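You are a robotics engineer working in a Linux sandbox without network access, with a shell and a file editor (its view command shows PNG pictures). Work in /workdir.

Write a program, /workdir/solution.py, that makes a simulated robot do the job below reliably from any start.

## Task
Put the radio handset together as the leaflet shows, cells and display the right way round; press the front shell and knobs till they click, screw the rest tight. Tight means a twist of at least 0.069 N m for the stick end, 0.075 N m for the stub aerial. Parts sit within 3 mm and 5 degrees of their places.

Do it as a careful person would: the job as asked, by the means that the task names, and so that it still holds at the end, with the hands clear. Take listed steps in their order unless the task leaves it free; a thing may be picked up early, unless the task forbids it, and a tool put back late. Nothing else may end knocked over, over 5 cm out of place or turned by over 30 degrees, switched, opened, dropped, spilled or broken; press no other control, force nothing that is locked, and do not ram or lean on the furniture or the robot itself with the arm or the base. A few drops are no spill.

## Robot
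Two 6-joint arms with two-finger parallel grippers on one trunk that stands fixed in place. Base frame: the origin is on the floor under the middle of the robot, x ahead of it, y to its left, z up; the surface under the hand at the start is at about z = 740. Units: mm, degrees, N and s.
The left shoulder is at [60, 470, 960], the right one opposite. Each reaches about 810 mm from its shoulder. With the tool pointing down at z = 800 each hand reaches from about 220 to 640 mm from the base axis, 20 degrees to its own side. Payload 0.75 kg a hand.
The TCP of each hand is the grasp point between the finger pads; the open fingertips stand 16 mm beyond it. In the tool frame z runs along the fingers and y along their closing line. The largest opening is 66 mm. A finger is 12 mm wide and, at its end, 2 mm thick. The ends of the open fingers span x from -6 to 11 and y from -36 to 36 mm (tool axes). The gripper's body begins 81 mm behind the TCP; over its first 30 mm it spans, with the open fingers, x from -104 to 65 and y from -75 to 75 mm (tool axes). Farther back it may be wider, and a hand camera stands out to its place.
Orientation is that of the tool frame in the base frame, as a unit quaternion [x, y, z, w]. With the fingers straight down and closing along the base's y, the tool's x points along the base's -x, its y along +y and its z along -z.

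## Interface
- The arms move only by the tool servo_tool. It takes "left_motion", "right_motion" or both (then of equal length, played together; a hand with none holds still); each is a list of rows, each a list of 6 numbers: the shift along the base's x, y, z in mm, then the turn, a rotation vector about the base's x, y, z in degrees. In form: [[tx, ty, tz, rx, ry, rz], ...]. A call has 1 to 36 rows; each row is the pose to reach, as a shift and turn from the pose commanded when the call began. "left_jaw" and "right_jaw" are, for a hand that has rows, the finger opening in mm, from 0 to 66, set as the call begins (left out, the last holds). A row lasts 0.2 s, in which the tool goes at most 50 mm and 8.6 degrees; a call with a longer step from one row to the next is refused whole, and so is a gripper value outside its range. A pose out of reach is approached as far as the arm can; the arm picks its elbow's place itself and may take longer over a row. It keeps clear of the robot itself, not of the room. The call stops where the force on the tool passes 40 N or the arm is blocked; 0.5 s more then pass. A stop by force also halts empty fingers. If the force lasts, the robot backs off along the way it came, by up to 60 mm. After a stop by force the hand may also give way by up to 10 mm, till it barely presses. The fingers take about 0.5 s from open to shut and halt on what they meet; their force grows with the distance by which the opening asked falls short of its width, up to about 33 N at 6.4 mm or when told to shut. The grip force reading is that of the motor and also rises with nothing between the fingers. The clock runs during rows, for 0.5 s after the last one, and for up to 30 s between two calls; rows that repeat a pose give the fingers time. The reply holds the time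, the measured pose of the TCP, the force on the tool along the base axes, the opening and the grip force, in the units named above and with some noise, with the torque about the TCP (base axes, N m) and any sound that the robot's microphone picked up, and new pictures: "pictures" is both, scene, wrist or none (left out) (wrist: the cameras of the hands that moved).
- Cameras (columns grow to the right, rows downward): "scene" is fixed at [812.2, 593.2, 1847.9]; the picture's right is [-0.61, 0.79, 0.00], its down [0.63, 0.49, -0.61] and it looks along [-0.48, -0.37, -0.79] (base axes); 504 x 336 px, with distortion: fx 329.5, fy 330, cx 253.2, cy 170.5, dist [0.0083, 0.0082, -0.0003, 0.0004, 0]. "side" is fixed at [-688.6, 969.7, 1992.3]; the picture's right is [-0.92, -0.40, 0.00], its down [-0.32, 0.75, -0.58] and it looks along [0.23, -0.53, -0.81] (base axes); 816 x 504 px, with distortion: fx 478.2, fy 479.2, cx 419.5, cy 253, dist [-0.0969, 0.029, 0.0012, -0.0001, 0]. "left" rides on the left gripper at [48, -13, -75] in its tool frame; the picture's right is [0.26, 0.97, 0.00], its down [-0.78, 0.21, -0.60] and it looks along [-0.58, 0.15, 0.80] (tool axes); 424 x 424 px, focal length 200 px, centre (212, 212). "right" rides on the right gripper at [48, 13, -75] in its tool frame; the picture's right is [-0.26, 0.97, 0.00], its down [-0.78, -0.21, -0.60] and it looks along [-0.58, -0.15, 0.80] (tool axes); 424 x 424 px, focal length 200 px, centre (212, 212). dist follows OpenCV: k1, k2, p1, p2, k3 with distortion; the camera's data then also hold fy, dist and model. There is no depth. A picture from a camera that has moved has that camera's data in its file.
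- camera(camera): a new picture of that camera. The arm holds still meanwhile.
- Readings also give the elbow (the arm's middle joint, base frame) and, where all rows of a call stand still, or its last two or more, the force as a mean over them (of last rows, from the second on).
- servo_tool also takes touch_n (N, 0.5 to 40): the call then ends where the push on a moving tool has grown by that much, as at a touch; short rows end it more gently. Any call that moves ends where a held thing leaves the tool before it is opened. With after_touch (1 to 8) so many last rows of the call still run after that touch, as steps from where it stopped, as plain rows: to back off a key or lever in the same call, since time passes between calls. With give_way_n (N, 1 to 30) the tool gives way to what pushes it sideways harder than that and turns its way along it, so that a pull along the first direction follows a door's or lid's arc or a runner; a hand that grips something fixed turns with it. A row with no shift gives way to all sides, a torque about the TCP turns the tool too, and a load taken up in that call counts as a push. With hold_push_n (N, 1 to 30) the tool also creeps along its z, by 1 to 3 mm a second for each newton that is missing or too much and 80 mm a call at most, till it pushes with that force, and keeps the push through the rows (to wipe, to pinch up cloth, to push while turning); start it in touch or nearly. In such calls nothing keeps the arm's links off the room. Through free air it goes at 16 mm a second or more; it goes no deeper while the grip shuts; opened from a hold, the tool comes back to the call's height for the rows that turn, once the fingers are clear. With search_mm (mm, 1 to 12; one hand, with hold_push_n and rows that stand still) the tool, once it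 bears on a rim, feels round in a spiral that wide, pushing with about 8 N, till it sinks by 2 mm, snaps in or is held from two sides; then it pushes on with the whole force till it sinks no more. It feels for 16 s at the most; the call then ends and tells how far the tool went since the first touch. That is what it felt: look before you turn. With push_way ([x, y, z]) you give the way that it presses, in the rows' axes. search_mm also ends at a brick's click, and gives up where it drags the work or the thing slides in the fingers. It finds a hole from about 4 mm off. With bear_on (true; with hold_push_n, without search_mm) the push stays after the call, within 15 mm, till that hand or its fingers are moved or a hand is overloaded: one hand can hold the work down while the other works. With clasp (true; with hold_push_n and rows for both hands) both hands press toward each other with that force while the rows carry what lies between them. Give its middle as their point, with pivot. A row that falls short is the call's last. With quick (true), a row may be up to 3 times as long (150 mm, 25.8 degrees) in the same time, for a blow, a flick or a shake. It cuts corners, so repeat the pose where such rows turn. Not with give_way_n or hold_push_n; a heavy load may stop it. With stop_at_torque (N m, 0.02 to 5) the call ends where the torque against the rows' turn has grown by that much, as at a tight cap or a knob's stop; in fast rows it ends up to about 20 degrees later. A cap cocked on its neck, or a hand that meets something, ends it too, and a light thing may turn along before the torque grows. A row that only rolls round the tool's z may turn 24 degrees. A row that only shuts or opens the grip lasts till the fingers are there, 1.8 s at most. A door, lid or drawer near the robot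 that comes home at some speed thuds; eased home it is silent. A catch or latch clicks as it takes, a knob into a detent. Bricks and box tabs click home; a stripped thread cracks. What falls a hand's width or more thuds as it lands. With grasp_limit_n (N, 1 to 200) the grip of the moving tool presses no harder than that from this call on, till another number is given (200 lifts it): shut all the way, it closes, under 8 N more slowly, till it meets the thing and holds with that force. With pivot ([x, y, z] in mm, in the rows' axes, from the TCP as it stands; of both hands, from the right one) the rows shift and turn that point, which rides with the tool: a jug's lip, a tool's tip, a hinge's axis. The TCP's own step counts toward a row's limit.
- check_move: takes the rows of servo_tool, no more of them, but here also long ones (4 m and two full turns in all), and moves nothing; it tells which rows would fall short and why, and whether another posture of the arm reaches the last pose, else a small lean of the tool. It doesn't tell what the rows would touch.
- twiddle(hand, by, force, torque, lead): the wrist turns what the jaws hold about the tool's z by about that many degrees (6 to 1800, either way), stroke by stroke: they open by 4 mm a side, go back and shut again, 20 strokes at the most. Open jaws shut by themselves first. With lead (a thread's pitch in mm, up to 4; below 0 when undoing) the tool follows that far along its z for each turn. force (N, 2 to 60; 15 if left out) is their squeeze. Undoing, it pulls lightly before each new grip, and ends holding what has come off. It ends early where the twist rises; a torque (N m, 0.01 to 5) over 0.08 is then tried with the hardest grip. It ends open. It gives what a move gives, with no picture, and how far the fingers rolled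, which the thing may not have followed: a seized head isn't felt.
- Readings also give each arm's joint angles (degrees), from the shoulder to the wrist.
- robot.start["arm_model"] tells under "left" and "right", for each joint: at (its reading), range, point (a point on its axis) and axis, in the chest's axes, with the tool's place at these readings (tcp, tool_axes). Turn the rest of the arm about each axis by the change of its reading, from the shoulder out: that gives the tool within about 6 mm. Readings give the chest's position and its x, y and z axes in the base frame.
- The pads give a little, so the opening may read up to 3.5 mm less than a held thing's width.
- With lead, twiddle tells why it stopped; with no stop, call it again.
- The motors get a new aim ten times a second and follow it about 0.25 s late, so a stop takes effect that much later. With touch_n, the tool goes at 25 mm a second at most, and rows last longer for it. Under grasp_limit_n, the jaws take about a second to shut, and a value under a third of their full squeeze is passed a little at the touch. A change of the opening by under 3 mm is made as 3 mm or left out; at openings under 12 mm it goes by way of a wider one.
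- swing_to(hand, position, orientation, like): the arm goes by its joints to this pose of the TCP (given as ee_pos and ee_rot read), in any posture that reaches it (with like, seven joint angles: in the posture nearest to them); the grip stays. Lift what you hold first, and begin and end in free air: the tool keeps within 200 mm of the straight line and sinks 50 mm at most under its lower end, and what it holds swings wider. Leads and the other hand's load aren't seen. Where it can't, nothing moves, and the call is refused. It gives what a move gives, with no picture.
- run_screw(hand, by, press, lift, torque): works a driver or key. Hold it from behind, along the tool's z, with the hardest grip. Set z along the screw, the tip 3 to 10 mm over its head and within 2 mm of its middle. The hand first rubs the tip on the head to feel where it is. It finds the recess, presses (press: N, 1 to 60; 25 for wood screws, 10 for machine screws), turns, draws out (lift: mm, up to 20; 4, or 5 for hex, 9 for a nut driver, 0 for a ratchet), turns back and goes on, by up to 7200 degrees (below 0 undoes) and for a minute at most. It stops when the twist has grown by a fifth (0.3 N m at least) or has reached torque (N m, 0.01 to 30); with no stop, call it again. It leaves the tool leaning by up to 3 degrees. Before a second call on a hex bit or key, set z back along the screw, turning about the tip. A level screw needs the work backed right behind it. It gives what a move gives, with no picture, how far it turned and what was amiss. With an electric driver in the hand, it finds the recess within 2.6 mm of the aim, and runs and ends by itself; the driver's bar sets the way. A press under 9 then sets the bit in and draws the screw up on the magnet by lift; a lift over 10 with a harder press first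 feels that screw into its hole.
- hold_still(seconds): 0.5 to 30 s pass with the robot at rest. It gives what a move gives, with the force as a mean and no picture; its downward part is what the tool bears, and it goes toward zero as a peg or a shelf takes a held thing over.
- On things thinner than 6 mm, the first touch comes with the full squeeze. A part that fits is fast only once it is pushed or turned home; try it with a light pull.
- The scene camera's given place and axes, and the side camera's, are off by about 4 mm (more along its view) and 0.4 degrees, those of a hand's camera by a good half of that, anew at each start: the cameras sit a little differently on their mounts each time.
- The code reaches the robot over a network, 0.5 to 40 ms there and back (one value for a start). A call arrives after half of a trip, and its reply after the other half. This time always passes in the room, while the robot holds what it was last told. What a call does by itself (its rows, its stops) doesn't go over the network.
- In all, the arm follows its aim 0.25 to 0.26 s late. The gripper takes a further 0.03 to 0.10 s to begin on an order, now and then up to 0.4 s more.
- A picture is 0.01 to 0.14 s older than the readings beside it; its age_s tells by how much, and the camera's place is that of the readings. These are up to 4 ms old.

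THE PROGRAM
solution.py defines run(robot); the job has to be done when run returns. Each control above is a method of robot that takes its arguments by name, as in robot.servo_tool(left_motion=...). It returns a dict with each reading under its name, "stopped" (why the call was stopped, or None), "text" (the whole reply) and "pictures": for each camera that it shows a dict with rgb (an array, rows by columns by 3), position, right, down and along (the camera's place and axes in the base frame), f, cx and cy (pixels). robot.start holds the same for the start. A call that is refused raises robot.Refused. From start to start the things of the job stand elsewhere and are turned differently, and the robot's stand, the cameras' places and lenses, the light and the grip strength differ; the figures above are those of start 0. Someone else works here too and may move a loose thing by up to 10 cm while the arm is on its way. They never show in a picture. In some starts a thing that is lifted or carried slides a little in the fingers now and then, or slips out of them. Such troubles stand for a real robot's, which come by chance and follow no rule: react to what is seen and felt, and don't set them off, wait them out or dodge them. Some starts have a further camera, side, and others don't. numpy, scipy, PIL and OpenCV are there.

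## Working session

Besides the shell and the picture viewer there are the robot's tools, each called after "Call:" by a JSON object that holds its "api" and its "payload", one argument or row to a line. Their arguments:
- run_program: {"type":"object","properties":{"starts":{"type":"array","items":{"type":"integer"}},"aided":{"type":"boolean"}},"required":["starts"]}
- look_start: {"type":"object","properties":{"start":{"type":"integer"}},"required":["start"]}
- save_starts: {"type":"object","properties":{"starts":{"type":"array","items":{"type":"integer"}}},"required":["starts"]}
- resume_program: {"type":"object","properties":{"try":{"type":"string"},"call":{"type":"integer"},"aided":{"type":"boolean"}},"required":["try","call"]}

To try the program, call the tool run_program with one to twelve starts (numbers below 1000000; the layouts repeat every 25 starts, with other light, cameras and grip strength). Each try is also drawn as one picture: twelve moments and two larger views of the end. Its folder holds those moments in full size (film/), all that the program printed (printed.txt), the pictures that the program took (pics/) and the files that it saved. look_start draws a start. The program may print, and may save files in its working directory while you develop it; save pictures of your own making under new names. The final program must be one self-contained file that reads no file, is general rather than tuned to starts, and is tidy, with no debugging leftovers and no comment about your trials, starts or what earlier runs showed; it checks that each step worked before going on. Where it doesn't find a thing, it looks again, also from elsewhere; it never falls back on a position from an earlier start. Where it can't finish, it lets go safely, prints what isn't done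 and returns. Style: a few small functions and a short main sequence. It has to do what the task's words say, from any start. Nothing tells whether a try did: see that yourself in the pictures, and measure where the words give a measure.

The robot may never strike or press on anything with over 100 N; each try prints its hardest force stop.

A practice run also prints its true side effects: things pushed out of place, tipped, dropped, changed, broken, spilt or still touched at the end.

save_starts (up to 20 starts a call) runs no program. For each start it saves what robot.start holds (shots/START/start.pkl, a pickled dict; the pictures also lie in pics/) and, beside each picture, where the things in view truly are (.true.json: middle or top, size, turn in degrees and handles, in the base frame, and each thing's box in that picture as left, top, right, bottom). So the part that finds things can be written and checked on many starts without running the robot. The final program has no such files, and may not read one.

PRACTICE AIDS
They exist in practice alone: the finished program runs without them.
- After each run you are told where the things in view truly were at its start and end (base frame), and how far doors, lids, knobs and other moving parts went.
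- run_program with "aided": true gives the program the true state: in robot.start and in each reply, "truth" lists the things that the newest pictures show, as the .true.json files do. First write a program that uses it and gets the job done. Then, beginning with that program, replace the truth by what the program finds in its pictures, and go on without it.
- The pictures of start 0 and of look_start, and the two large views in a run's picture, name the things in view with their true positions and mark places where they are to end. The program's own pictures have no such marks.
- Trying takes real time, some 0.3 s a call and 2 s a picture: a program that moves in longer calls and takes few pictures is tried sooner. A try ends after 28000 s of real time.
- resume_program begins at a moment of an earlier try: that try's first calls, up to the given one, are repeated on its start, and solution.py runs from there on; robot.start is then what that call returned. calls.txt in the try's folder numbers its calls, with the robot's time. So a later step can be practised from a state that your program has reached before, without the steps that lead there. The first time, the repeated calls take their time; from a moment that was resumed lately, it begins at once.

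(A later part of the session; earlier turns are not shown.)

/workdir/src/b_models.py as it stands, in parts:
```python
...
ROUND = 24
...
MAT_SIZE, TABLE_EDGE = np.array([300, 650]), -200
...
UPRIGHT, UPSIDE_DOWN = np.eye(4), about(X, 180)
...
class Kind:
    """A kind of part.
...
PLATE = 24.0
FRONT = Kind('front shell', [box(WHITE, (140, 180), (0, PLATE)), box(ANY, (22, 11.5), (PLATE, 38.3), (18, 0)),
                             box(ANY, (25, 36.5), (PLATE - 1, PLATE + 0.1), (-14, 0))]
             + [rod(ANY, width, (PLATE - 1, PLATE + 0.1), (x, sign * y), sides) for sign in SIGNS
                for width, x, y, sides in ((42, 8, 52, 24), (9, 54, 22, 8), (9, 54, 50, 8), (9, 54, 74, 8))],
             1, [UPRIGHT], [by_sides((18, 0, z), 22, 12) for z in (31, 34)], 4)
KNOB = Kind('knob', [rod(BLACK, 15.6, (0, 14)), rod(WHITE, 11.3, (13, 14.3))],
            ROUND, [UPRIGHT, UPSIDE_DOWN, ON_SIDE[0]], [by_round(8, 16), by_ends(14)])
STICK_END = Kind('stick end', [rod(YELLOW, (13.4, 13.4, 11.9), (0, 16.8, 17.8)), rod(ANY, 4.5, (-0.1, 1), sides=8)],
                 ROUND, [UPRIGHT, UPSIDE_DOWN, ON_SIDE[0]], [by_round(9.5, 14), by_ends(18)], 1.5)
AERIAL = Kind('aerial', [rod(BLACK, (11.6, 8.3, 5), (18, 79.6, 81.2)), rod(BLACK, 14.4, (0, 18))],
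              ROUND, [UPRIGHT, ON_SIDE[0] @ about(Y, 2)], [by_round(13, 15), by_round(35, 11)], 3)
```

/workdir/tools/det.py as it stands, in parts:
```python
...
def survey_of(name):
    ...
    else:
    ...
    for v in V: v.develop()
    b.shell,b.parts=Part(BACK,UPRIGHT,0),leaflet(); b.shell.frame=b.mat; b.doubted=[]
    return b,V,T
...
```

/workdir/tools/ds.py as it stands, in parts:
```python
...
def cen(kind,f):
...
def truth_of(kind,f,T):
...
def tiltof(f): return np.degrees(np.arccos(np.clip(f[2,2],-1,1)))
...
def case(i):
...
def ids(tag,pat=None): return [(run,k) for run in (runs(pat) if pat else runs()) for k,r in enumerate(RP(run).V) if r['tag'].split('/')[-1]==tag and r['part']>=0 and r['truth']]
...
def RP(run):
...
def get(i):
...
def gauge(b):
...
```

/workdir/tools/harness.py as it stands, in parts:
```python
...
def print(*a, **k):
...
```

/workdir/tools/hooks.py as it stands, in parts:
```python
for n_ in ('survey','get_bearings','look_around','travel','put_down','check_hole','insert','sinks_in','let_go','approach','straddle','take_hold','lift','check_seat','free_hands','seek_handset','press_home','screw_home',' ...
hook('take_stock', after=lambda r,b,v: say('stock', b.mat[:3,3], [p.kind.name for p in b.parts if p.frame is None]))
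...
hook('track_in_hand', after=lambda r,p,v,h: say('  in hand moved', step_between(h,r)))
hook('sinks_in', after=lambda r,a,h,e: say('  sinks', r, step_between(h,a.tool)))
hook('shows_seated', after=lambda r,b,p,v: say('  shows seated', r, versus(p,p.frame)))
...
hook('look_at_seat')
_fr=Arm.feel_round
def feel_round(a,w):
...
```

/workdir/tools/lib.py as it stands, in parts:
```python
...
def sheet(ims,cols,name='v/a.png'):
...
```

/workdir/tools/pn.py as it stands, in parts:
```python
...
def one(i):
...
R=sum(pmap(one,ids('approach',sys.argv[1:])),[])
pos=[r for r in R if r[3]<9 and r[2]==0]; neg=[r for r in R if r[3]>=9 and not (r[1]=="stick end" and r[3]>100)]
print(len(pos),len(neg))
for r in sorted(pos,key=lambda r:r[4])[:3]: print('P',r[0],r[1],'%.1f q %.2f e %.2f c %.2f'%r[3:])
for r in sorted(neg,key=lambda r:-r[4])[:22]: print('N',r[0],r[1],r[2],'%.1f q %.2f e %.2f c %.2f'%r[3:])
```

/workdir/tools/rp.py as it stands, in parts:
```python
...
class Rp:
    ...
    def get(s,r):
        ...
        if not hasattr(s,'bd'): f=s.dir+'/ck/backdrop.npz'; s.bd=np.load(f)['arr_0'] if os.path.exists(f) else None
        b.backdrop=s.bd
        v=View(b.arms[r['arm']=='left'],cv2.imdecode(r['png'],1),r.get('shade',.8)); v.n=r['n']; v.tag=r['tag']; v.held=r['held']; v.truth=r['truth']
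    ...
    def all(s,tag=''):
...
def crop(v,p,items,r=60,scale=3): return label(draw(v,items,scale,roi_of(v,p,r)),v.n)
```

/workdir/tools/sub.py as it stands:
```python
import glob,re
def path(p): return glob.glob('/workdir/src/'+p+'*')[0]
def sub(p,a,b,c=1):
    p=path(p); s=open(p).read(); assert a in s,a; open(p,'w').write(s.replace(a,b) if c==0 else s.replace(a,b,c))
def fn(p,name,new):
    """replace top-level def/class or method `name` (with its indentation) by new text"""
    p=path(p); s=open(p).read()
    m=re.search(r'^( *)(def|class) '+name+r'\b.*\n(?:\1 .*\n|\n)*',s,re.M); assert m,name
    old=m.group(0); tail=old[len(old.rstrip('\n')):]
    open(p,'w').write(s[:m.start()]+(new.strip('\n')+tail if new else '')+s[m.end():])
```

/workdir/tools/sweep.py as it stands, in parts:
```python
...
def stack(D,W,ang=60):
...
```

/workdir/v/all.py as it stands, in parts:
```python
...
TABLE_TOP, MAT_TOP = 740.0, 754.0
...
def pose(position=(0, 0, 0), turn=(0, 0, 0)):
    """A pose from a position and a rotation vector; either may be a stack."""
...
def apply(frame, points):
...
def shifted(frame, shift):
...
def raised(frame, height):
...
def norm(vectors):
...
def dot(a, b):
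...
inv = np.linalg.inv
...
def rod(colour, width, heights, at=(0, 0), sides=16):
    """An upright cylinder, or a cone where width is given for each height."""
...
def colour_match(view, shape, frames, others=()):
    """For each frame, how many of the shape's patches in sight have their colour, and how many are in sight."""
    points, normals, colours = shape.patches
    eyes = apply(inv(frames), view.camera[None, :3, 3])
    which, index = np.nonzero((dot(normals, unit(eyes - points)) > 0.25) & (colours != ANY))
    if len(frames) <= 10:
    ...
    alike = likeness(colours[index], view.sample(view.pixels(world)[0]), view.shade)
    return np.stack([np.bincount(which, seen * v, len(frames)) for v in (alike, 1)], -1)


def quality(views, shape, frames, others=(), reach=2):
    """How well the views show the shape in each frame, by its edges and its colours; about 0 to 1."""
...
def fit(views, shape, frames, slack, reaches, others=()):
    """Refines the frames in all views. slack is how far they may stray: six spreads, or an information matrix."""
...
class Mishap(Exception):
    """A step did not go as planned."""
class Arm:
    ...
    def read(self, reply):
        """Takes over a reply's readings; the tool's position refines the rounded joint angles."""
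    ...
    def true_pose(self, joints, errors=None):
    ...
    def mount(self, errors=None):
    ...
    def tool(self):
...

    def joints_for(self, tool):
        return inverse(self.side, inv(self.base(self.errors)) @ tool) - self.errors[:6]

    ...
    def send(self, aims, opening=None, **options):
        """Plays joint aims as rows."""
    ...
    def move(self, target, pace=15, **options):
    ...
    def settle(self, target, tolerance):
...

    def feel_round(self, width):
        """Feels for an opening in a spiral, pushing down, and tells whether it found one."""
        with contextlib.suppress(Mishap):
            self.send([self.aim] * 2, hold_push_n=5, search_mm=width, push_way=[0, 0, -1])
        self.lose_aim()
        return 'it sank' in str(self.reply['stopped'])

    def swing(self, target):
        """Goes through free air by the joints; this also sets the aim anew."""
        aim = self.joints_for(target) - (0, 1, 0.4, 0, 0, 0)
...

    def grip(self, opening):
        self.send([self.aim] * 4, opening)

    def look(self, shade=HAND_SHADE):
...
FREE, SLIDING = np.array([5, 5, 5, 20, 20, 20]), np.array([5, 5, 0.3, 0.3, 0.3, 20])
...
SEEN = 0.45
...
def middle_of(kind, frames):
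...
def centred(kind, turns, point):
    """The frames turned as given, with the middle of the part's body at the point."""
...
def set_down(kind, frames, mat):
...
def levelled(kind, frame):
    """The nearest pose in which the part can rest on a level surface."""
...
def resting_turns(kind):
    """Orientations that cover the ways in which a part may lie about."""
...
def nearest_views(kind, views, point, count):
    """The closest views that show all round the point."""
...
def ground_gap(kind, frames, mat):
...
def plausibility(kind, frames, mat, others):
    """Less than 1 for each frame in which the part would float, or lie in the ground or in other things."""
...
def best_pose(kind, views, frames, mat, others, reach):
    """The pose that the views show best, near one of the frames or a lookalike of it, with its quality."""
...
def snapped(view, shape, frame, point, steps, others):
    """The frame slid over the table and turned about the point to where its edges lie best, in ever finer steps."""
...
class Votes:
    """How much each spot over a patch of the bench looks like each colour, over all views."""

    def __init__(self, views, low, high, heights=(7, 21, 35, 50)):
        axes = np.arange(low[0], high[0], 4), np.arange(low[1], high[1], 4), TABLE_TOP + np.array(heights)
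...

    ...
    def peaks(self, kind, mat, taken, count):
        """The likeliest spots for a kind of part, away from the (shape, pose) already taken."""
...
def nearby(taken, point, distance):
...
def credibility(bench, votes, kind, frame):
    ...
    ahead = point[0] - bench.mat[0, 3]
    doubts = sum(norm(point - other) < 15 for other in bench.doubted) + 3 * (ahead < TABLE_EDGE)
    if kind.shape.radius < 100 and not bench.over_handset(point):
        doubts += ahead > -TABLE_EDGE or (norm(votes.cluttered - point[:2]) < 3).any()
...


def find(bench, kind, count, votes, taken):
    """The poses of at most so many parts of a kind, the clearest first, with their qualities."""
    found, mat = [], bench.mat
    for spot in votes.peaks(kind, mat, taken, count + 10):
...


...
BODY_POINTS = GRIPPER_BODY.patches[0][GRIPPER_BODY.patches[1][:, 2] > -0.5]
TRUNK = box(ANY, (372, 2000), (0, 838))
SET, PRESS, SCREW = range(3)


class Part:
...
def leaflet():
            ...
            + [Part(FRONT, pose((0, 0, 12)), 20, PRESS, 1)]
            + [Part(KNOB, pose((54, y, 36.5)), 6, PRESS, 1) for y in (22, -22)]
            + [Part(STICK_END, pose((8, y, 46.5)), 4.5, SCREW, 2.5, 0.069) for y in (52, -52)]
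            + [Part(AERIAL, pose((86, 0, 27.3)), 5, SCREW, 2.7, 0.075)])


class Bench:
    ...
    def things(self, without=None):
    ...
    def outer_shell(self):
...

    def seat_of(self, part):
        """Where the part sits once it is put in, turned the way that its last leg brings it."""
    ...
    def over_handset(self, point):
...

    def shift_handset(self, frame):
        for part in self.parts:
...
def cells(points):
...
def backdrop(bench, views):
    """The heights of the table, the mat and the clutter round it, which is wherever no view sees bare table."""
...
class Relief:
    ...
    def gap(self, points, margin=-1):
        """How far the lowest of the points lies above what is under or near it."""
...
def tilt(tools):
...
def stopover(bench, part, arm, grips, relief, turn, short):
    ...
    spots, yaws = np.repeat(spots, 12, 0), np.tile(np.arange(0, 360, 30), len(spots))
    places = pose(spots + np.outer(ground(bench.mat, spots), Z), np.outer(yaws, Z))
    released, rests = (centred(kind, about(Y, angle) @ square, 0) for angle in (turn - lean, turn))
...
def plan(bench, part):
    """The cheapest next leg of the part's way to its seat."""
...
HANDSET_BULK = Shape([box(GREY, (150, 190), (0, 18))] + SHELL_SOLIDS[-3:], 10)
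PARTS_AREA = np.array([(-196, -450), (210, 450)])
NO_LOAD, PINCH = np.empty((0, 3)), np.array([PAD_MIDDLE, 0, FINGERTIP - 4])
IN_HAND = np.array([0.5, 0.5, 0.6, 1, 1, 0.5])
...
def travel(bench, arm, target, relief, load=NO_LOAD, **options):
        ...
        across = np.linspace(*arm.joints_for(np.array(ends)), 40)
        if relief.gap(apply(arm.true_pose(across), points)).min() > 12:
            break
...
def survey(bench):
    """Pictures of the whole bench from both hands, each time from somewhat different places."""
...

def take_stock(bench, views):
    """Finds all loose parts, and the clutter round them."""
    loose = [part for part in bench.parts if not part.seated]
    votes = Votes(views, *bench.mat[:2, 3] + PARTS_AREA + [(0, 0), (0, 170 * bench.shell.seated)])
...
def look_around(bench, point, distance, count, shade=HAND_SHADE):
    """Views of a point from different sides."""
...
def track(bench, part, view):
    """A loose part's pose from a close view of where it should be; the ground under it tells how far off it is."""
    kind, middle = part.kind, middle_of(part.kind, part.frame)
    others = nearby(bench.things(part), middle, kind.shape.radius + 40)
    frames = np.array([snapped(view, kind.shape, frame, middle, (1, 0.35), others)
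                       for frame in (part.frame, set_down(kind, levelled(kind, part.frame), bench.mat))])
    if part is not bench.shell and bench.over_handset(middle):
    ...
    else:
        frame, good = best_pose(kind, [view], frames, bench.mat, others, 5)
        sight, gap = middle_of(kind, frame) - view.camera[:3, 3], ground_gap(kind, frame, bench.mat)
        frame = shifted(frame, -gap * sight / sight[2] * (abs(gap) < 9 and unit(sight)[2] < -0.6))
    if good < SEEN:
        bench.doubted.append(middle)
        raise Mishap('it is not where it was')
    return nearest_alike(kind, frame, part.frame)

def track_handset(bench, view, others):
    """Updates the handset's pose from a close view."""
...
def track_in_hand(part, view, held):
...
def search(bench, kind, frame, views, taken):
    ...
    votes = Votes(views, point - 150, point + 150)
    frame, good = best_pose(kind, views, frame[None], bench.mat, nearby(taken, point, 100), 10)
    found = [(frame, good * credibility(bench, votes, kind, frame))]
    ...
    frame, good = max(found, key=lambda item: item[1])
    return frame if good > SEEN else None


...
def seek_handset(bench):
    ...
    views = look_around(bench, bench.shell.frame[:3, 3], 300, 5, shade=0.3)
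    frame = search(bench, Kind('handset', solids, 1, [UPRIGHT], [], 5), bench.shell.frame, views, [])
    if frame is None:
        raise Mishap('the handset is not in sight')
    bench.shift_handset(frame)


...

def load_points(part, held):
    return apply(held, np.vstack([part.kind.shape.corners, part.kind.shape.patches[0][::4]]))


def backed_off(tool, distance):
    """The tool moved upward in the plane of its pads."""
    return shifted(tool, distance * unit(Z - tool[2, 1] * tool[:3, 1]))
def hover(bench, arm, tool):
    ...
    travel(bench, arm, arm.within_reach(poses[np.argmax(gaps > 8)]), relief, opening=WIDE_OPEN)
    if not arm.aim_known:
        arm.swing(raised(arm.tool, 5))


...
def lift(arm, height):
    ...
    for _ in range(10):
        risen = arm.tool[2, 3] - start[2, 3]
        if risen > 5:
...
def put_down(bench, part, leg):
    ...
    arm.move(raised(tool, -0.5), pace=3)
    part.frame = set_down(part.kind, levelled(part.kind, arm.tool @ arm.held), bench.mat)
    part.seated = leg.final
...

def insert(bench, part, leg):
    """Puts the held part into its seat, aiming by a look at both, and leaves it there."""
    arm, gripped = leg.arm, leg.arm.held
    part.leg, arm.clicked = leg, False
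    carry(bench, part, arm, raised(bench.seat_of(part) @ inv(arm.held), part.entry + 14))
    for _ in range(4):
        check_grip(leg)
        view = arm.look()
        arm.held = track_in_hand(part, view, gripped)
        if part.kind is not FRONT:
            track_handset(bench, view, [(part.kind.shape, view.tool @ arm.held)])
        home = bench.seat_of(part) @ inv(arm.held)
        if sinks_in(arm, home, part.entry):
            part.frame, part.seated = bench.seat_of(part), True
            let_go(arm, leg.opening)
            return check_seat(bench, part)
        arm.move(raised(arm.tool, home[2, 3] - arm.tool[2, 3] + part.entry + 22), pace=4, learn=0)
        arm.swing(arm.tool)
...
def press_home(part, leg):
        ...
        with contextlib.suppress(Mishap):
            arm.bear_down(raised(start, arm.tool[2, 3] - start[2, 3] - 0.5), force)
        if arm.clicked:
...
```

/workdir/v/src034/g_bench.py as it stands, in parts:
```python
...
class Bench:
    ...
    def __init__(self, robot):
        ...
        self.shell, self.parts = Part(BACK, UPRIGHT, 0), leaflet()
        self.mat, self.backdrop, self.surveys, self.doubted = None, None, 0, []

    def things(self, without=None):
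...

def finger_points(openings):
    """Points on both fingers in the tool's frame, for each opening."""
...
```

```bash
cd /workdir/tools && python - <<'E'
from sub import *
import re
fn('f','ground','''
def ground(floors, points, inset=0):
    """The height under each point: the table's, or that of one of the floors, each given as (frame, size)."""
    heights = np.full(points.shape[:-1], TABLE_TOP)
    for frame, size in floors:
        heights[(abs((points - frame[:3, 3]) @ frame[:3, :2]) < size / 2 - inset).all(-1)] = frame[2, 3]
    return heights
''')
s=open(path('f')).read()
s=s.replace("found, mat = [], bench.mat","found, floors = [], bench.floors(kind)")
s=re.sub(r'(?<![.\w])mat\b(?=[,)])','floors',s)
open(path('f'),'w').write(s)
sub('h',"ground(bench.mat, spots)","ground(bench.floors(kind), spots)")
sub('i',"kind, middle = part.kind, middle_of(part.kind, part.frame)\n    others","kind, middle, floors = part.kind, middle_of(part.kind, part.frame), bench.floors(part.kind)\n    others")
sub('i',"levelled(kind, part.frame), bench.mat)","levelled(kind, part.frame), floors)")
sub('i',"frames, bench.mat, others, 5)","frames, floors, others, 5)")
sub('i',"ground_gap(kind, frame, bench.mat)","ground_gap(kind, frame, floors)")
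sub('i',"frame[None], bench.mat, nearby","frame[None], bench.floors(kind), nearby")
sub('j',"arm.tool @ arm.held), bench.mat)","arm.tool @ arm.held), bench.floors(part.kind))")
sub('g','''    def seat_of(self, part):''','''    def floors(self, kind):
        """What a kind of part may lie on, besides the table."""
        closed = self.outer_shell().kind is FRONT and kind in ON_STUDS
        return [(self.mat, MAT_SIZE)] + [(raised(self.outer_shell().frame, PLATE), FRONT.size[:2])] * closed

    def seat_of(self, part):''')
sub('g',"SET, PRESS, SCREW = range(3)\n","SET, PRESS, SCREW = range(3)\nON_STUDS = KNOB, STICK_END, AERIAL\n")
sub('g',"TRUNK = box","PARTS_AREA = np.array([(-196, -450), (210, 450)])\nTRUNK = box")
sub('i',"PARTS_AREA = np.array([(-196, -450), (210, 450)])\n","")
sub('g','''    def shift_handset(self, frame):''','''    def in_clutter(self, point):
        """Whether the point lies among the things that stood round the parts from the beginning."""
        outside = np.prod(point[:2] - self.mat[:2, 3] - PARTS_AREA, axis=0).max() > 0
        return self.backdrop is not None and outside and self.backdrop[cells(point)] > TABLE_TOP

    def shift_handset(self, frame):''')
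sub('f',"+ 3 * (ahead < TABLE_EDGE)\n","\n    doubts += 3 * (ahead < TABLE_EDGE or bench.in_clutter(point))\n")
sub('f',"bench.doubted) \n","bench.doubted)\n")
fn('i','seek','''
def seek_nearby(bench, part):
    """Looks for a part round the place where it was last."""
    point = middle_of(part.kind, part.frame)
    views = look_around(bench, np.r_[point[:2], MAT_TOP], 230, 5, shade=0.3)
    if part.leg and bench.over_handset(point) and seat_votes(bench, [part], views)[0] >= 2:
        part.frame, part.seated = bench.seat_of(part), True
    else:
        part.frame = search(bench, part.kind, part.frame, views, bench.things(part))


def seek(bench, part):
    """Looks for a part nearby, and then all over the bench."""
    if part.frame is not None:
        with contextlib.suppress(Mishap):
            return seek_nearby(bench, part)
    take_stock(bench, survey(bench))
    if part.frame is None:
        raise Mishap('it is not in sight')
''')
sub('i','''    return frame if good > SEEN else None
''','''    if good < SEEN:
        raise Mishap(f'the {kind.name} is not in sight')
    return frame
''')
sub('i','''    frame = search(bench, Kind('handset', solids, 1, [UPRIGHT], [], 5), bench.shell.frame, views, [])
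    if frame is None:
        raise Mishap('the handset is not in sight')
    bench.shift_handset(frame)
''','''    bench.shift_handset(search(bench, Kind('handset', solids, 1, [UPRIGHT], [], 5), bench.shell.frame, views, []))
''')
sub('i',"relief.gap(apply(arm.true_pose(across), points)).min() > 12","relief.gap(apply(arm.true_pose(across), points)).min() > 15")
fn('j','load_points','''
def load_points(part, held):
    """Points on the held part, which may droop in the fingers."""
    points = apply(held, np.vstack([part.kind.shape.corners, part.kind.shape.patches[0][::4]]))
    return points + np.outer(norm(points[:, :2]), 0.15 * Z)
''')
fn('j','sinks_in','''
def touch_stud(arm, home, entry):
    """Brings the held part down on its stud beside the hole, and tells how much sooner than expected they meet."""
    beside = raised(home @ pose(5 * Y), entry)
    arm.move(raised(beside, 7), pace=4)
    arm.settle(raised(beside, 7), 1.2)
    for height in np.arange(2, -9, -2.5):
        before = arm.height_over(beside)
        arm.move(raised(beside, height), pace=2, learn=0)
        if (excess := arm.height_over(beside)) > max(before - 1, height + 1.5):
            arm.move(raised(beside, excess + 5), pace=3, learn=0)
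            return excess
    raise Mishap('the stud is not there')


def aim_at_seat(bench, part, arm, gripped):
    """Looks at the held part and its seat, and gives the tool's pose with the part seated.

    How far the part is from the camera shows poorly. A stud is short, so there it is found by touch.
    """
    view = arm.look()
    arm.held = track_in_hand(part, view, gripped)
    if part.kind is not FRONT:
        track_handset(bench, view, [(part.kind.shape, view.tool @ arm.held)])
    if part.kind in ON_STUDS:
        excess = touch_stud(arm, bench.seat_of(part) @ inv(arm.held), part.entry)
        sight = (arm.held - arm.mount())[:3, 3] * (1, 0, 1)
        arm.held = shifted(arm.held, excess * sight / sight[2])
    return bench.seat_of(part) @ inv(arm.held)


def sinks_in(part, arm, home):
    """Lowers the held part into the mouth of its seat and on to the bottom; on a pocket's rim it feels for the way."""
    on_stud = part.kind in ON_STUDS
    arm.move(raised(home, part.entry + 3), pace=4)
    arm.settle(raised(home, part.entry + 3), 0.7)
    arm.move(raised(home, part.entry - 4.5), pace=2, learn=0)
    if arm.height_over(home) > part.entry - (2 if on_stud else 2.5) and (on_stud or not arm.feel_round(3)):
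        return False
    if arm.height_over(home) > 1.5 or on_stud:
        arm.move(raised(arm.tool, -arm.height_over(home) - 1 - 1.5 * on_stud), pace=3, learn=0)
    return abs(arm.height_over(home)) < (1.7 if on_stud else 5.5)
''')
fn('j','insert','''
def insert(bench, part, leg):
    """Puts the held part into its seat and leaves it there."""
    arm, gripped = leg.arm, leg.arm.held
    part.leg, arm.clicked = leg, False
    carry(bench, part, arm, raised(bench.seat_of(part) @ inv(arm.held), part.entry + 16))
    for _ in range(6):
        check_grip(leg)
        home = aim_at_seat(bench, part, arm, gripped)
        if sinks_in(part, arm, home):
            part.frame, part.seated = bench.seat_of(part), True
            let_go(arm, leg.opening)
            return check_seat(bench, part)
        lift(arm, part.entry + 20 - arm.height_over(home))
        arm.find_aim()
    raise Mishap('it does not go into its seat')
''')
sub('j','''    if not arm.aim_known:
        arm.swing(raised(arm.tool, 5))
''','''    arm.find_aim()
''')
fn('e','feel_round','''
    def feel_round(self, width):
        """Feels for an opening in a spiral, pushing down, and tells whether it found one."""
        before, lag = self.tool, self.joints - self.aim
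        with contextlib.suppress(Mishap):
            self.send([self.aim] * 2, hold_push_n=5, search_mm=width, push_way=[0, 0, -1])
            self.aim, self.aim_known = self.joints - lag, False
        return self.height_over(before) < -2.5 or 'it sank' in str(self.reply['stopped'])
''')
sub('e','''    def grip(self, opening):''','''    def find_aim(self):
        if not self.aim_known:
            self.swing(raised(self.tool, 5))

    def grip(self, opening):''')
sub('e','''    def joints_for(self, tool):''','''    def height_over(self, tool):
        return self.tool[2, 3] - tool[2, 3]

    def joints_for(self, tool):''')
sub('j',"risen = arm.tool[2, 3] - start[2, 3]","risen = arm.height_over(start)")
sub('j',"arm.tool[2, 3] - start[2, 3] - 0.5","arm.height_over(start) - 0.5")
sub('g',"36.5)), 6, PRESS","36.5)), 5.8, PRESS")
sub('g',"46.5)), 4.5, SCREW, 2.5","46.5)), 3.8, SCREW, 2.8")
E
sed -i "s/hook('sinks_in', after=lambda r,a,h,e:/hook('touch_stud', after=lambda r,a,h,e: say('  EXCESS %.1f'%r))\nhook('sinks_in', after=lambda r,p,a,h:/" hooks.py; sed -i '/^if CFG.get(.force_miss.)/,$d' hooks.py
sed -i "s/b.shell.frame=b.mat; b.doubted=\[\]/b.shell.frame=b.mat; b.doubted=[]; b.backdrop=None/" det.py
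sed -i 's/b\.mat/b.floors(kind)/g' pn.py
cd /workdir; python tools/lint.py; cat > /tmp/a.py <<'E'
import sys; sys.path.insert(0,'/workdir/tools')
from ds import *
for run,n0,n1 in (('034_start311',694,704),('034_start306',791,800)):
    R=Rp(run); rs=[r for r in R.V if n0<=r['n']<=n1 and 'seek' in r['tag'] and 'handset' not in r['tag']]
    b,p,_=R.get(rs[-1]); vs=[R.get(r)[2] for r in rs]; print(len(vs))
    f=search(b,p.kind,p.frame,vs,b.things(p)); t=truth_of(p.kind,f,vs[-1].truth); print(cen(p.kind,f)-gauge(b),tiltof(f),t['centre'],t['tilt'], b.in_clutter(np.array([544,558,747.])),b.in_clutter(np.array([541,507,747.])))
    p.frame=f; L=plan(b,p); print(L.cost,L.final,tilt(f@L.grip))
E
python /tmp/a.py
```

```text
1823 lines; long: [248, 608, 1189, 1214, 1221]
5Traceback (most recent call last):
  File "/tmp/a.py", line 6, in <module>
    f=search(b,p.kind,p.frame,vs,b.things(p)); t=truth_of(p.kind,f,vs[-1].truth); print(cen(p.kind,f)-gauge(b),tiltof(f),t['centre'],t['tilt'], b.in_clutter(np.array([544,558,747.])),b.in_clutter(np.array([541,507,747.])))
  File "/workdir/v/all.py", line 1455, in search
    raise Mishap(f'the {kind.name} is not in sight')
lib.Mishap: the stick end is not in sight
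```

```bash
cd /workdir; cat > /tmp/a.py <<'E'
import sys; sys.path.insert(0,'/workdir/tools')
from ds import *
ims=[]
for run,n0,n1 in (('034_start311',694,704),('034_start306',791,800)):
    R=Rp(run); rs=[r for r in R.V if n0<=r['n']<=n1 and 'seek' in r['tag'] and 'handset' not in r['tag']]
    b,p,_=R.get(rs[-1]); vs=[R.get(r)[2] for r in rs]; k=p.kind
    t=truth_of(k,p.frame,vs[-1].truth); c=np.array(t['centre'])+gauge(b); print(c,t)
    pt=middle_of(k,p.frame); votes=Votes(vs,pt-150,pt+150); taken=b.things(p)
    print(np.array(list(votes.peaks(k,b.floors(k),taken,11))).round().tolist())
    fr=centred(k,resting_turns(k),c); f,g=best_pose(k,nearest_views(k,vs,c,6),fr,b.floors(k),nearby(taken,c,60),9)
    print(cen(k,f),tiltof(f),g,quality(vs,k.shape,f[None],taken),plausibility(k,f[None],b.floors(k),taken),ground_gap(k,f,b.floors(k)))
    ims+=[crop(v,c,[(k.shape,f)],35,4) for v in vs]
sheet(ims,5)
E
python /tmp/a.py
```

```text
[421.06 436.64 783.  ] {'name': 'stick end', 'centre': [423.0, 437.0, 783.0], 'size': [14.0, 14.0, 18.0], 'yaw': 149.0, 'tilt': 95, 'foot_top_z': [773.0, 793.0]}
[[560.0, 558.0, 747.0], [536.0, 554.0, 747.0], [528.0, 570.0, 775.0], [436.0, 554.0, 747.0], [488.0, 546.0, 775.0], [464.0, 546.0, 775.0], [548.0, 562.0, 747.0], [484.0, 518.0, 790.0], [472.0, 514.0, 790.0], [496.0, 522.0, 790.0], [348.0, 570.0, 761.0]]
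[421.19 435.24 782.98] 79.0439150657426 0.7767737642211975 [0.78] [1.] -1.2697930347712827
[524.13 387.61 784.  ] {'name': 'stick end', 'centre': [521.0, 389.0, 784.0], 'size': [14.0, 14.0, 18.0], 'yaw': 135.0, 'tilt': 1, 'foot_top_z': [775.0, 793.0]}
[[548.0, 505.0, 747.0], [560.0, 509.0, 747.0], [536.0, 509.0, 747.0], [388.0, 497.0, 747.0], [392.0, 477.0, 761.0], [468.0, 501.0, 747.0], [420.0, 501.0, 747.0], [372.0, 501.0, 747.0], [400.0, 457.0, 775.0], [396.0, 517.0, 761.0], [524.0, 505.0, 747.0]]
[524.43 386.85 783.79] 0.08720342636322644 0.7607413367288266 [0.76] [1.] -0.681060879773554
```

View /workdir/v/a.png

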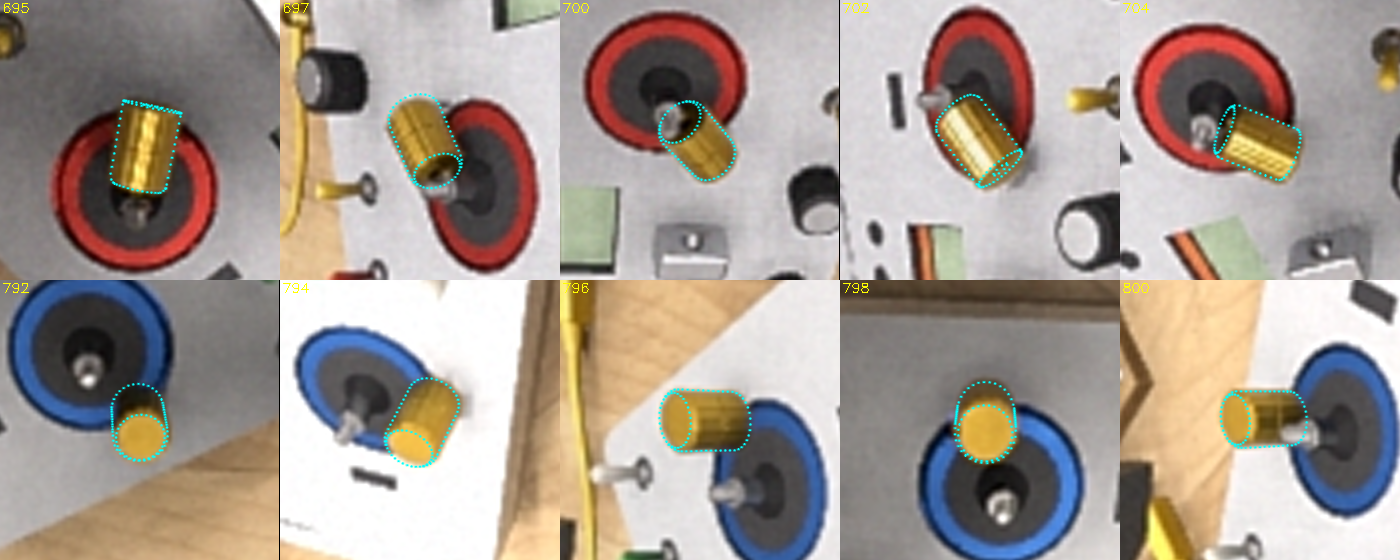

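```bash
cd /workdir/tools && python - <<'E'
from sub import *
sub('f',"heights=(7, 21, 35, 50)","heights=(7, 21, 35, 43, 50)")
sub('f',"def peaks(self, kind, floors, taken, count):","def peaks(self, bench, kind, taken, count):")
sub('f',"""        share *= free * (self.spots[..., 2] > ground(floors, self.spots)) * np.where(free.all(-1), 1, 0.3)[..., None]
""","""        share *= free * np.where(free.all(-1), 1, 0.3)[..., None]
        share *= (self.spots[..., 2] > ground(bench.floors(kind), self.spots)) & ~bench.in_clutter(self.spots)
""")
sub('f',"votes.peaks(kind, floors, taken","votes.peaks(bench, kind, taken")
fn('g','in_clutter','''
    def in_clutter(self, points):
        """Whether each point lies among the things that have stood round the parts from the beginning."""
        low, high = self.mat[:2, 3] + PARTS_AREA
        outside = ((points[..., :2] < low) | (points[..., :2] > high)).any(-1)
        return outside & (self.backdrop is not None and self.backdrop[cells(points)] > TABLE_TOP)
''')
E
cd /workdir; cat > /tmp/a.py <<'E'
import sys; sys.path.insert(0,'/workdir/tools')
from ds import *
for run,n0,n1 in (('034_start311',694,704),('034_start306',791,800)):
    R=Rp(run); rs=[r for r in R.V if n0<=r['n']<=n1 and 'seek' in r['tag'] and 'handset' not in r['tag']]
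    b,p,_=R.get(rs[-1]); vs=[R.get(r)[2] for r in rs]; k=p.kind
    pt=middle_of(k,p.frame); votes=Votes(vs,pt-150,pt+150); taken=b.things(p)
    print(np.array(list(votes.peaks(b,k,taken,11))).round().tolist())
    f=search(b,p.kind,p.frame,vs,b.things(p)); t=truth_of(p.kind,f,vs[-1].truth); print(cen(p.kind,f)-gauge(b),tiltof(f),t['centre'],t['tilt'], b.in_clutter(np.array([544,558,747.])),b.in_clutter(np.array([541,507,747.])))
    p.frame=f; L=plan(b,p); print(L.cost,L.final,tilt(f@L.grip))
E
python /tmp/a.py; cd tools; time python det.py 034 030 > /tmp/det0.txt; cat /tmp/det0.txt | cut -c1-200
```

```text
[[528.0, 570.0, 775.0], [532.0, 554.0, 747.0], [436.0, 554.0, 747.0], [488.0, 546.0, 775.0], [464.0, 546.0, 775.0], [484.0, 518.0, 790.0], [472.0, 514.0, 790.0], [496.0, 522.0, 790.0], [348.0, 570.0, 761.0], [420.0, 438.0, 783.0], [544.0, 550.0, 761.0]]
[423.14 435.6  782.99] 78.93046411530389 [423.0, 437.0, 783.0] 95 True False
13.826074332952333 False 123.80577597267298
[[388.0, 497.0, 747.0], [392.0, 477.0, 761.0], [468.0, 501.0, 747.0], [416.0, 481.0, 783.0], [440.0, 481.0, 783.0], [420.0, 501.0, 747.0], [372.0, 501.0, 747.0], [540.0, 501.0, 747.0], [400.0, 457.0, 775.0], [396.0, 517.0, 761.0], [540.0, 517.0, 790.0]]
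201 w0.73 g1.16 | stick end q0.49 e0.4 tilt 90/90
202 w0.84 g1.06 | display q0.70 e0.5 tilt 180/90 | stick end q0.75 e1.3 tilt 12/180
203 w0.62 g0.93
204 w0.81 g1.10
207 w0.75 g1.06
210 w0.61 g1.00
213 w0.59 g1.13
219 w0.55 g1.80
301 w0.72 g1.02
302 w0.86 g1.11 | display q0.69 e0.2 tilt 180/90 | stick end q0.67 e1.0 tilt 12/180
304 w0.86 g0.96
305 w0.84 g0.97
306 w0.78 g0.92 | radio module q0.82 e2.0 tilt 144/36
307 w0.79 g0.80
308 w0.75 g1.08 | red toggle q0.74 e4.4 tilt 3/0 | potentiometer q0.84 e4.2 tilt 6/0 | knob q0.57 e5.0 tilt 7/0
309 w0.65 g1.07 | green toggle q0.61 e6.8 tilt 1/0 | white toggle q0.65 e6.9 tilt 1/0
310 w0.53 g1.16
311 w0.82 g1.05
319 w0.56 g0.99 | knob q0.70 e2.4 tilt 168/90 | aerial q0.61 e4.7 tilt 0/0
320 w0.67 g1.03Traceback (most recent call last):
  File "/tmp/a.py", line 8, in <module>
    f=search(b,p.kind,p.frame,vs,b.things(p)); t=truth_of(p.kind,f,vs[-1].truth); print(cen(p.kind,f)-gauge(b),tiltof(f),t['centre'],t['tilt'], b.in_clutter(np.array([544,558,747.])),b.in_clutter(np.array([541,507,747.])))
  File "/workdir/v/all.py", line 1457, in search
    raise Mishap(f'the {kind.name} is not in sight')
lib.Mishap: the stick end is not in sight

real	3m23.454s
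user	6m24.432s
sys	0m1.131s
```

```bash
cd /workdir/tools && python - <<'E'
from sub import *
fn('g','in_clutter','')
sub('g',"self.mat, self.backdrop, self.surveys, self.doubted = None, None, 0, []","self.mat, self.backdrop, self.surveys, self.doubted = None, None, 0, []\n        self.clutter = np.zeros(GRID_SIZE, bool)")
sub('g','''def finger_points(openings):''','''def mark_clutter(bench):
    """Notes what stands round the parts' area, so that none of it is ever taken for a part."""
    bench.clutter = grown(bench.backdrop, 12) > TABLE_TOP
    rows, columns = cells(bench.mat[:2, 3] + PARTS_AREA)
    bench.clutter[slice(*rows), slice(*columns)] = False


def finger_points(openings):''')
sub('j',"        take_stock(bench, views)\n","        take_stock(bench, views)\n        mark_clutter(bench)\n")
sub('f',"bench.in_clutter(point)","bench.clutter[cells(point)]")
sub('f',"""        share *= free * np.where(free.all(-1), 1, 0.3)[..., None]
        share *= (self.spots[..., 2] > ground(bench.floors(kind), self.spots)) & ~bench.in_clutter(self.spots)
""","""        sunk = self.spots[..., 2] < ground(bench.floors(kind), self.spots)
        share *= (free & ~sunk & ~bench.clutter[cells(self.spots)]) * np.where((free | sunk).all(-1), 1, 0.3)[..., None]
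""")
E
sed -i "s/b.doubted=\[\]; b.backdrop=None/b.doubted=[]; b.clutter=np.zeros(GRID_SIZE,bool)/" det.py
sed -i "s/^        b.backdrop=s.bd$/        b.backdrop=s.bd\n        if s.bd is not None and b.mat is not None:\n            if not hasattr(s,'cl'): mark_clutter(b); s.cl=b.clutter\n            b.clutter=s.cl/" rp.py
cd /workdir; sed -i 's/, b.in_clutter.*$/)/' /tmp/a.py; python tools/lint.py; python /tmp/a.py; grep -n "def cells" -B3 -A3 src/g_bench.py; sed -n '/def over_handset/,/def shift_handset/p' src/g_bench.py
```

```text
1828 lines; long: [248, 608, 1193, 1218, 1225]
[[420.0, 438.0, 783.0], [504.0, 518.0, 790.0], [484.0, 518.0, 790.0], [472.0, 514.0, 790.0], [488.0, 542.0, 775.0], [516.0, 530.0, 783.0], [464.0, 542.0, 775.0], [424.0, 426.0, 790.0], [504.0, 542.0, 761.0], [432.0, 542.0, 775.0], [476.0, 530.0, 783.0]]
[423.14 435.6  782.99] 78.93046411530389 [423.0, 437.0, 783.0] 95
13.826074332952333 False 123.80577597267298
[[524.0, 389.0, 783.0], [392.0, 477.0, 761.0], [416.0, 481.0, 783.0], [440.0, 481.0, 783.0], [400.0, 457.0, 775.0], [396.0, 521.0, 761.0], [404.0, 445.0, 783.0], [380.0, 481.0, 761.0], [396.0, 229.0, 775.0], [548.0, 485.0, 783.0], [412.0, 313.0, 790.0]]
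[521.28 388.22 783.8 ] 0.07970652997643383 [521.0, 389.0, 784.0] 1
0.43440231959333886 True 0.07970652997643383
78-        self.shell.frame = frame
79-
80-
81:def cells(points):
82-    return tuple(np.clip((points[..., k] + 0.5 - GRID_CORNER[k]).astype(np.int32), 0, GRID_SIZE[k] - 1) for k in (0, 1))
83-
84-
    def over_handset(self, point):
        return (abs(apply(inv(self.shell.frame), point[None])[0, :2] - (12, 0)) < (82, 90)).all()

    def shift_handset(self, frame):
```

```bash
cd /workdir/tools && python - <<'E'
from sub import *
sub('c','''    return np.stack([np.bincount(which, seen * v, len(frames)) for v in (alike, 1)], -1)
''','''    weight = seen * (0.6 + dot(frames[which, 2, :3], normals[index]).clip(0))
    return np.stack([np.bincount(which, weight * v, len(frames)) for v in (alike, 1)], -1)
''')
sub('c','''    """For each frame, how many of the shape's patches in sight have their colour, and how many are in sight."""''','''    """For each frame, how many of the shape's patches in sight have their colour, and how many are in sight.

    Upright faces count less, as they take on the colour of the ground.
    """''')
E
sed -i 's/key=lambda r:r\[4\])\[:3\]/key=lambda r:r[4])[:12]/; s/and not (r\[1\]=="stick end" and r\[3\]>100)/and not (r[1] in ("stick end","display") and r[3]>100)/; s/-r\[4\])\[:22\]/-r[4])[:10]/' pn.py; python pn.py 034 030;  python det.py 034 030 > /tmp/det1.txt; cat /tmp/det1.txt | cut -c1-200
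```

```text
478 483
P 030_207:158 display 0.7 q 0.19 e 0.41 c 0.09
P 034_308:621 knob 0.8 q 0.49 e 0.27 c 0.89
P 030_213:629 knob 0.8 q 0.50 e 0.28 c 0.88
P 034_309:424 white toggle 6.0 q 0.51 e 0.55 c 0.47
P 034_309:753 white toggle 6.5 q 0.52 e 0.58 c 0.46
P 034_319:290 white toggle 5.2 q 0.52 e 0.54 c 0.50
P 034_319:309 white toggle 5.5 q 0.52 e 0.55 c 0.50
P 034_309:406 white toggle 5.8 q 0.53 e 0.60 c 0.46
P 034_307:277 white toggle 5.6 q 0.53 e 0.56 c 0.51
P 034_308:367 white toggle 2.0 q 0.53 e 0.34 c 0.84
P 034_310:50 blue gimbal 3.2 q 0.53 e 0.42 c 0.68
P 034_307:257 white toggle 6.0 q 0.54 e 0.56 c 0.52
N 034_320:761 stick end 0 9.1 q 0.79 e 0.84 c 0.90
N 034_302:793 stick end 0 10.0 q 0.77 e 0.83 c 0.90
N 034_304:606 stick end 0 9.3 q 0.76 e 0.82 c 0.90
N 034_306:668 stick end 0 10.6 q 0.73 e 0.84 c 0.90
N 034_308:729 stick end 0 11.3 q 0.68 e 0.79 c 0.90
N 030_203:278 yellow toggle 0 12.6 q 0.57 e 0.80 c 0.82
N 034_310:104 radio module 1 16.0 q 0.47 e 0.43 c 0.51
N 030_204:433 potentiometer 1 31.5 q 0.46 e 0.60 c 0.48
N 034_308:805 stick end 1 10.4 q 0.44 e 0.32 c 0.61
N 030_201:567 front shell 1 148.0 q 0.38 e 0.27 c 0.65
201 w0.74 g1.16 | stick end q0.46 e0.4 tilt 90/90
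202 w0.85 g1.06 | display q0.71 e0.5 tilt 180/90 | stick end q0.76 e1.3 tilt 12/180
203 w0.67 g0.93
204 w0.82 g1.10 | stick end q0.76 e1.8 tilt 104/90
207 w0.78 g1.06
210 w0.67 g1.00
213 w0.64 g1.13
219 w0.59 g1.80
301 w0.74 g1.02
302 w0.87 g1.11 | display q0.70 e0.2 tilt 180/90
304 w0.86 g0.96
305 w0.86 g0.97
306 w0.79 g0.92
307 w0.81 g0.80
308 w0.72 g1.08 | red toggle q0.75 e4.4 tilt 3/0 | potentiometer q0.89 e4.3 tilt 5/0 | knob q0.56 e5.0 tilt 7/0
309 w0.68 g1.07 | white toggle q0.68 e6.9 tilt 1/0
310 w0.58 g1.16
311 w0.84 g1.05
319 w0.60 g0.99 | knob q0.72 e0.6 tilt 167/90 | aerial q0.62 e4.7 tilt 0/0
320 w0.71 g1.03
```

```bash
cd /workdir/tools && cat > /tmp/a.py <<'E'
import sys; sys.path.insert(0,'/workdir/tools')
from ds import *
C=[]
for i in ids('approach',('034',)):
    r=RP(i[0]).V[i[1]]
    if r['part'] in (16,17):
        b,p,v=get(i); t=truth_of(p.kind,p.frame,v.truth)
        if t and norm(cen(p.kind,p.frame)-t['centre'])<12 and t['tilt'] in (0,90,180):
            f=set_down(p.kind,levelled(p.kind,track(b,p,v)),b.floors(p.kind)); f=shifted(f,(np.array(t['centre'])+gauge(b)-cen(p.kind,f))*(1,1,0))
            f=snapped(v,p.kind.shape,f,f[:3,3],(.6,.3),[])
            C.append((b,v,f,t))
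print(len(C))
for d,h,c in [(13.4,17.8,1),(13.4,17.6,.01),(13.7,17.8,1),(13.7,18,1),(13.9,18,1),(13.9,18,.8),(13.7,17.9,.8),(13.7,17.9,1.2),(14,18,1.1)]:
    k=Kind('s',[rod(YELLOW,(d,d,d-1.6*c),(0,h-c,h)),rod(ANY,4.5,(-.1,1),sides=8)],ROUND,[UPRIGHT],[],1.5); o=[]
    for b,v,f,t in C:
        f=set_down(k,f,b.floors(k)); a=fit([v],k.shape,f[None],SLIDING,(3,2,2))[0]; fr=fit([v],k.shape,a,FREE,(3,2,2,2,2))[0]
        o.append((t['tilt']==90,quality([v],k.shape,a)[0],quality([v],k.shape,fr)[0],cen(k,fr[0])[2]-cen(k,a[0])[2]))
    o=np.array(o); print(d,h,c,*[(o[o[:,0]==j,1:].mean(0).round(3),o[o[:,0]==j,3].std().round(1)) for j in (0,1)])
E
python /tmp/a.py
```

```text
40
13.4 17.8 1 (array([0.85, 0.88, 3.34]), np.float64(2.4)) (array([ 0.82,  0.83, -0.44]), np.float64(1.1))
13.4 17.6 0.01 (array([0.88, 0.94, 1.44]), np.float64(1.5)) (array([ 0.82,  0.84, -1.05]), np.float64(1.1))
13.7 17.8 1 (array([0.86, 0.88, 1.59]), np.float64(2.3)) (array([ 0.8 ,  0.82, -1.68]), np.float64(1.2))
13.7 18 1 (array([0.85, 0.88, 1.4 ]), np.float64(2.3)) (array([ 0.79,  0.82, -2.06]), np.float64(1.2))
13.9 18 1 (array([0.84, 0.88, 0.22]), np.float64(2.3)) (array([ 0.75,  0.82, -3.02]), np.float64(1.1))
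13.9 18 0.8 (array([0.84, 0.89, 0.3 ]), np.float64(2.1)) (array([ 0.75,  0.82, -3.  ]), np.float64(1.4))
13.7 17.9 0.8 (array([0.85, 0.89, 1.55]), np.float64(2.3)) (array([ 0.79,  0.82, -2.08]), np.float64(1.2))
13.7 17.9 1.2 (array([0.85, 0.87, 1.74]), np.float64(2.0)) (array([ 0.8 ,  0.82, -1.72]), np.float64(1.0))
14 18 1.1 (array([ 0.83,  0.88, -0.31]), np.float64(2.0)) (array([ 0.73,  0.81, -3.19]), np.float64(1.0))
```

```bash
cd /workdir/tools && python - <<'E'
s=open('/tmp/a.py').read()
s=s.replace("for d,h,c in [(13.4,17.8,1),(13.4,17.6,.01),(13.7,17.8,1),(13.7,18,1),(13.9,18,1),(13.9,18,.8),(13.7,17.9,.8),(13.7,17.9,1.2),(14,18,1.1)]:","for d,h,c,top in [(13.4,17.8,1.5,12),(13.5,17.8,1.5,12.4),(13.5,17.8,1.3,12),(13.5,17.5,1.3,12),(13.5,17.5,1.3,12.4),(13.5,17.5,1.,12.8),(13.5,18,1.3,12.4),(13.5,18,1.5,11.6)]:")
s=s.replace("d-1.6*c","top").replace("print(d,h,c,","print(d,h,c,top,")
open('/tmp/a.py','w').write(s)
E
python /tmp/a.py
```

```text
40
13.4 17.8 1.5 12 (array([0.82, 0.85, 3.84]), np.float64(3.7)) (array([ 0.81,  0.82, -1.02]), np.float64(1.1))
13.5 17.8 1.5 12.4 (array([0.82, 0.85, 2.88]), np.float64(4.1)) (array([ 0.8 ,  0.82, -1.69]), np.float64(1.2))
13.5 17.8 1.3 12 (array([0.83, 0.85, 2.9 ]), np.float64(3.4)) (array([ 0.8 ,  0.82, -1.44]), np.float64(1.1))
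13.5 17.5 1.3 12 (array([0.83, 0.85, 3.28]), np.float64(3.4)) (array([ 0.81,  0.82, -0.93]), np.float64(1.1))
13.5 17.5 1.3 12.4 (array([0.82, 0.85, 2.95]), np.float64(4.0)) (array([ 0.8 ,  0.81, -1.02]), np.float64(1.2))
13.5 17.5 1.0 12.8 (array([0.82, 0.86, 2.09]), np.float64(3.9)) (array([ 0.8 ,  0.82, -0.66]), np.float64(1.0))
13.5 18 1.3 12.4 (array([0.82, 0.86, 2.55]), np.float64(4.0)) (array([ 0.79,  0.83, -2.18]), np.float64(1.2))
13.5 18 1.5 11.6 (array([0.83, 0.84, 2.24]), np.float64(2.8)) (array([ 0.8 ,  0.82, -1.39]), np.float64(1.0))
```

```bash
cd /workdir/tools && cat > /tmp/a.py <<'E'
import sys; sys.path.insert(0,'/workdir/tools')
from ds import *
ims=[]
for i in ['034_320:761','034_302:793','034_304:606','034_306:668','034_308:729']:
    b,p,v=case(i); k=p.kind; t=truth_of(k,p.frame,v.truth); fl=b.floors(k)
    middle=middle_of(k,p.frame); others=[]
    frames=np.array([snapped(v,k.shape,f,middle,(1,.35),others) for f in (p.frame,set_down(k,levelled(k,p.frame),fl))])
    free=fit([v],k.shape,frames,FREE,(3.5,4,3,2,2))[0]
    level=fit([v],k.shape,set_down(k,np.array([levelled(k,f) for f in free]),fl),SLIDING,(4,3,2,2))[0]
    f=track(b,p,v)
    print(i,'snap',cen(k,frames[0])-t['centre']-gauge(b),quality([v],k.shape,frames),'free',cen(k,free[0])-t['centre']-gauge(b),'%.0f'%tiltof(free[0]),quality([v],k.shape,free),'level',cen(k,level[0])-t['centre']-gauge(b),quality([v],k.shape,level),'track',cen(k,f)-t['centre']-gauge(b),'%.0f'%tiltof(f))
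    ims.append(crop(v,middle,[(k.shape,frames[0],(0,0,255)),(k.shape,level[0],(0,255,0)),(k.shape,free[0])],25,6))
sheet(ims,5)
E
python /tmp/a.py
```

```text
034_320:761 snap [ 0.13  0.06 -0.05] [0.83 0.83] free [1.01 3.39 8.4 ] 7 [0.87 0.87] level [0.48 1.15 0.01] [0.59 0.59] track [0.19 0.24 0.62] 7
034_302:793 snap [ 0.13 -0.14 -0.05] [0.83 0.83] free [3.76 1.86 9.04] 9 [0.87 0.87] level [ 1.93  0.99 -0.01] [0.41 0.41] track [ 0.45 -0.09  0.78] 9
034_304:606 snap [ 0.4  -0.32 -0.05] [0.84 0.84] free [-1.82  2.23  8.86] 7 [0.86 0.86] level [-0.64  0.95 -0.03] [0.52 0.52] track [ 0.3  -0.27  0.62] 7
034_306:668 snap [ 0.3   0.46 -0.05] [0.82 0.82] free [-2.41  3.46  9.7 ] 7 [0.87 0.87] level [-2.48  3.71 -0.07] [0.29 0.29] track [-2.41  3.46  9.7 ] 7
034_308:729 snap [ 0.8  -0.35 -0.05] [0.79 0.79] free [-3.68 -0.42 10.7 ] 8 [0.85 0.85] level [-3.48 -0.58 -0.06] [0.28 0.28] track [-3.68 -0.42 10.7 ] 8
```

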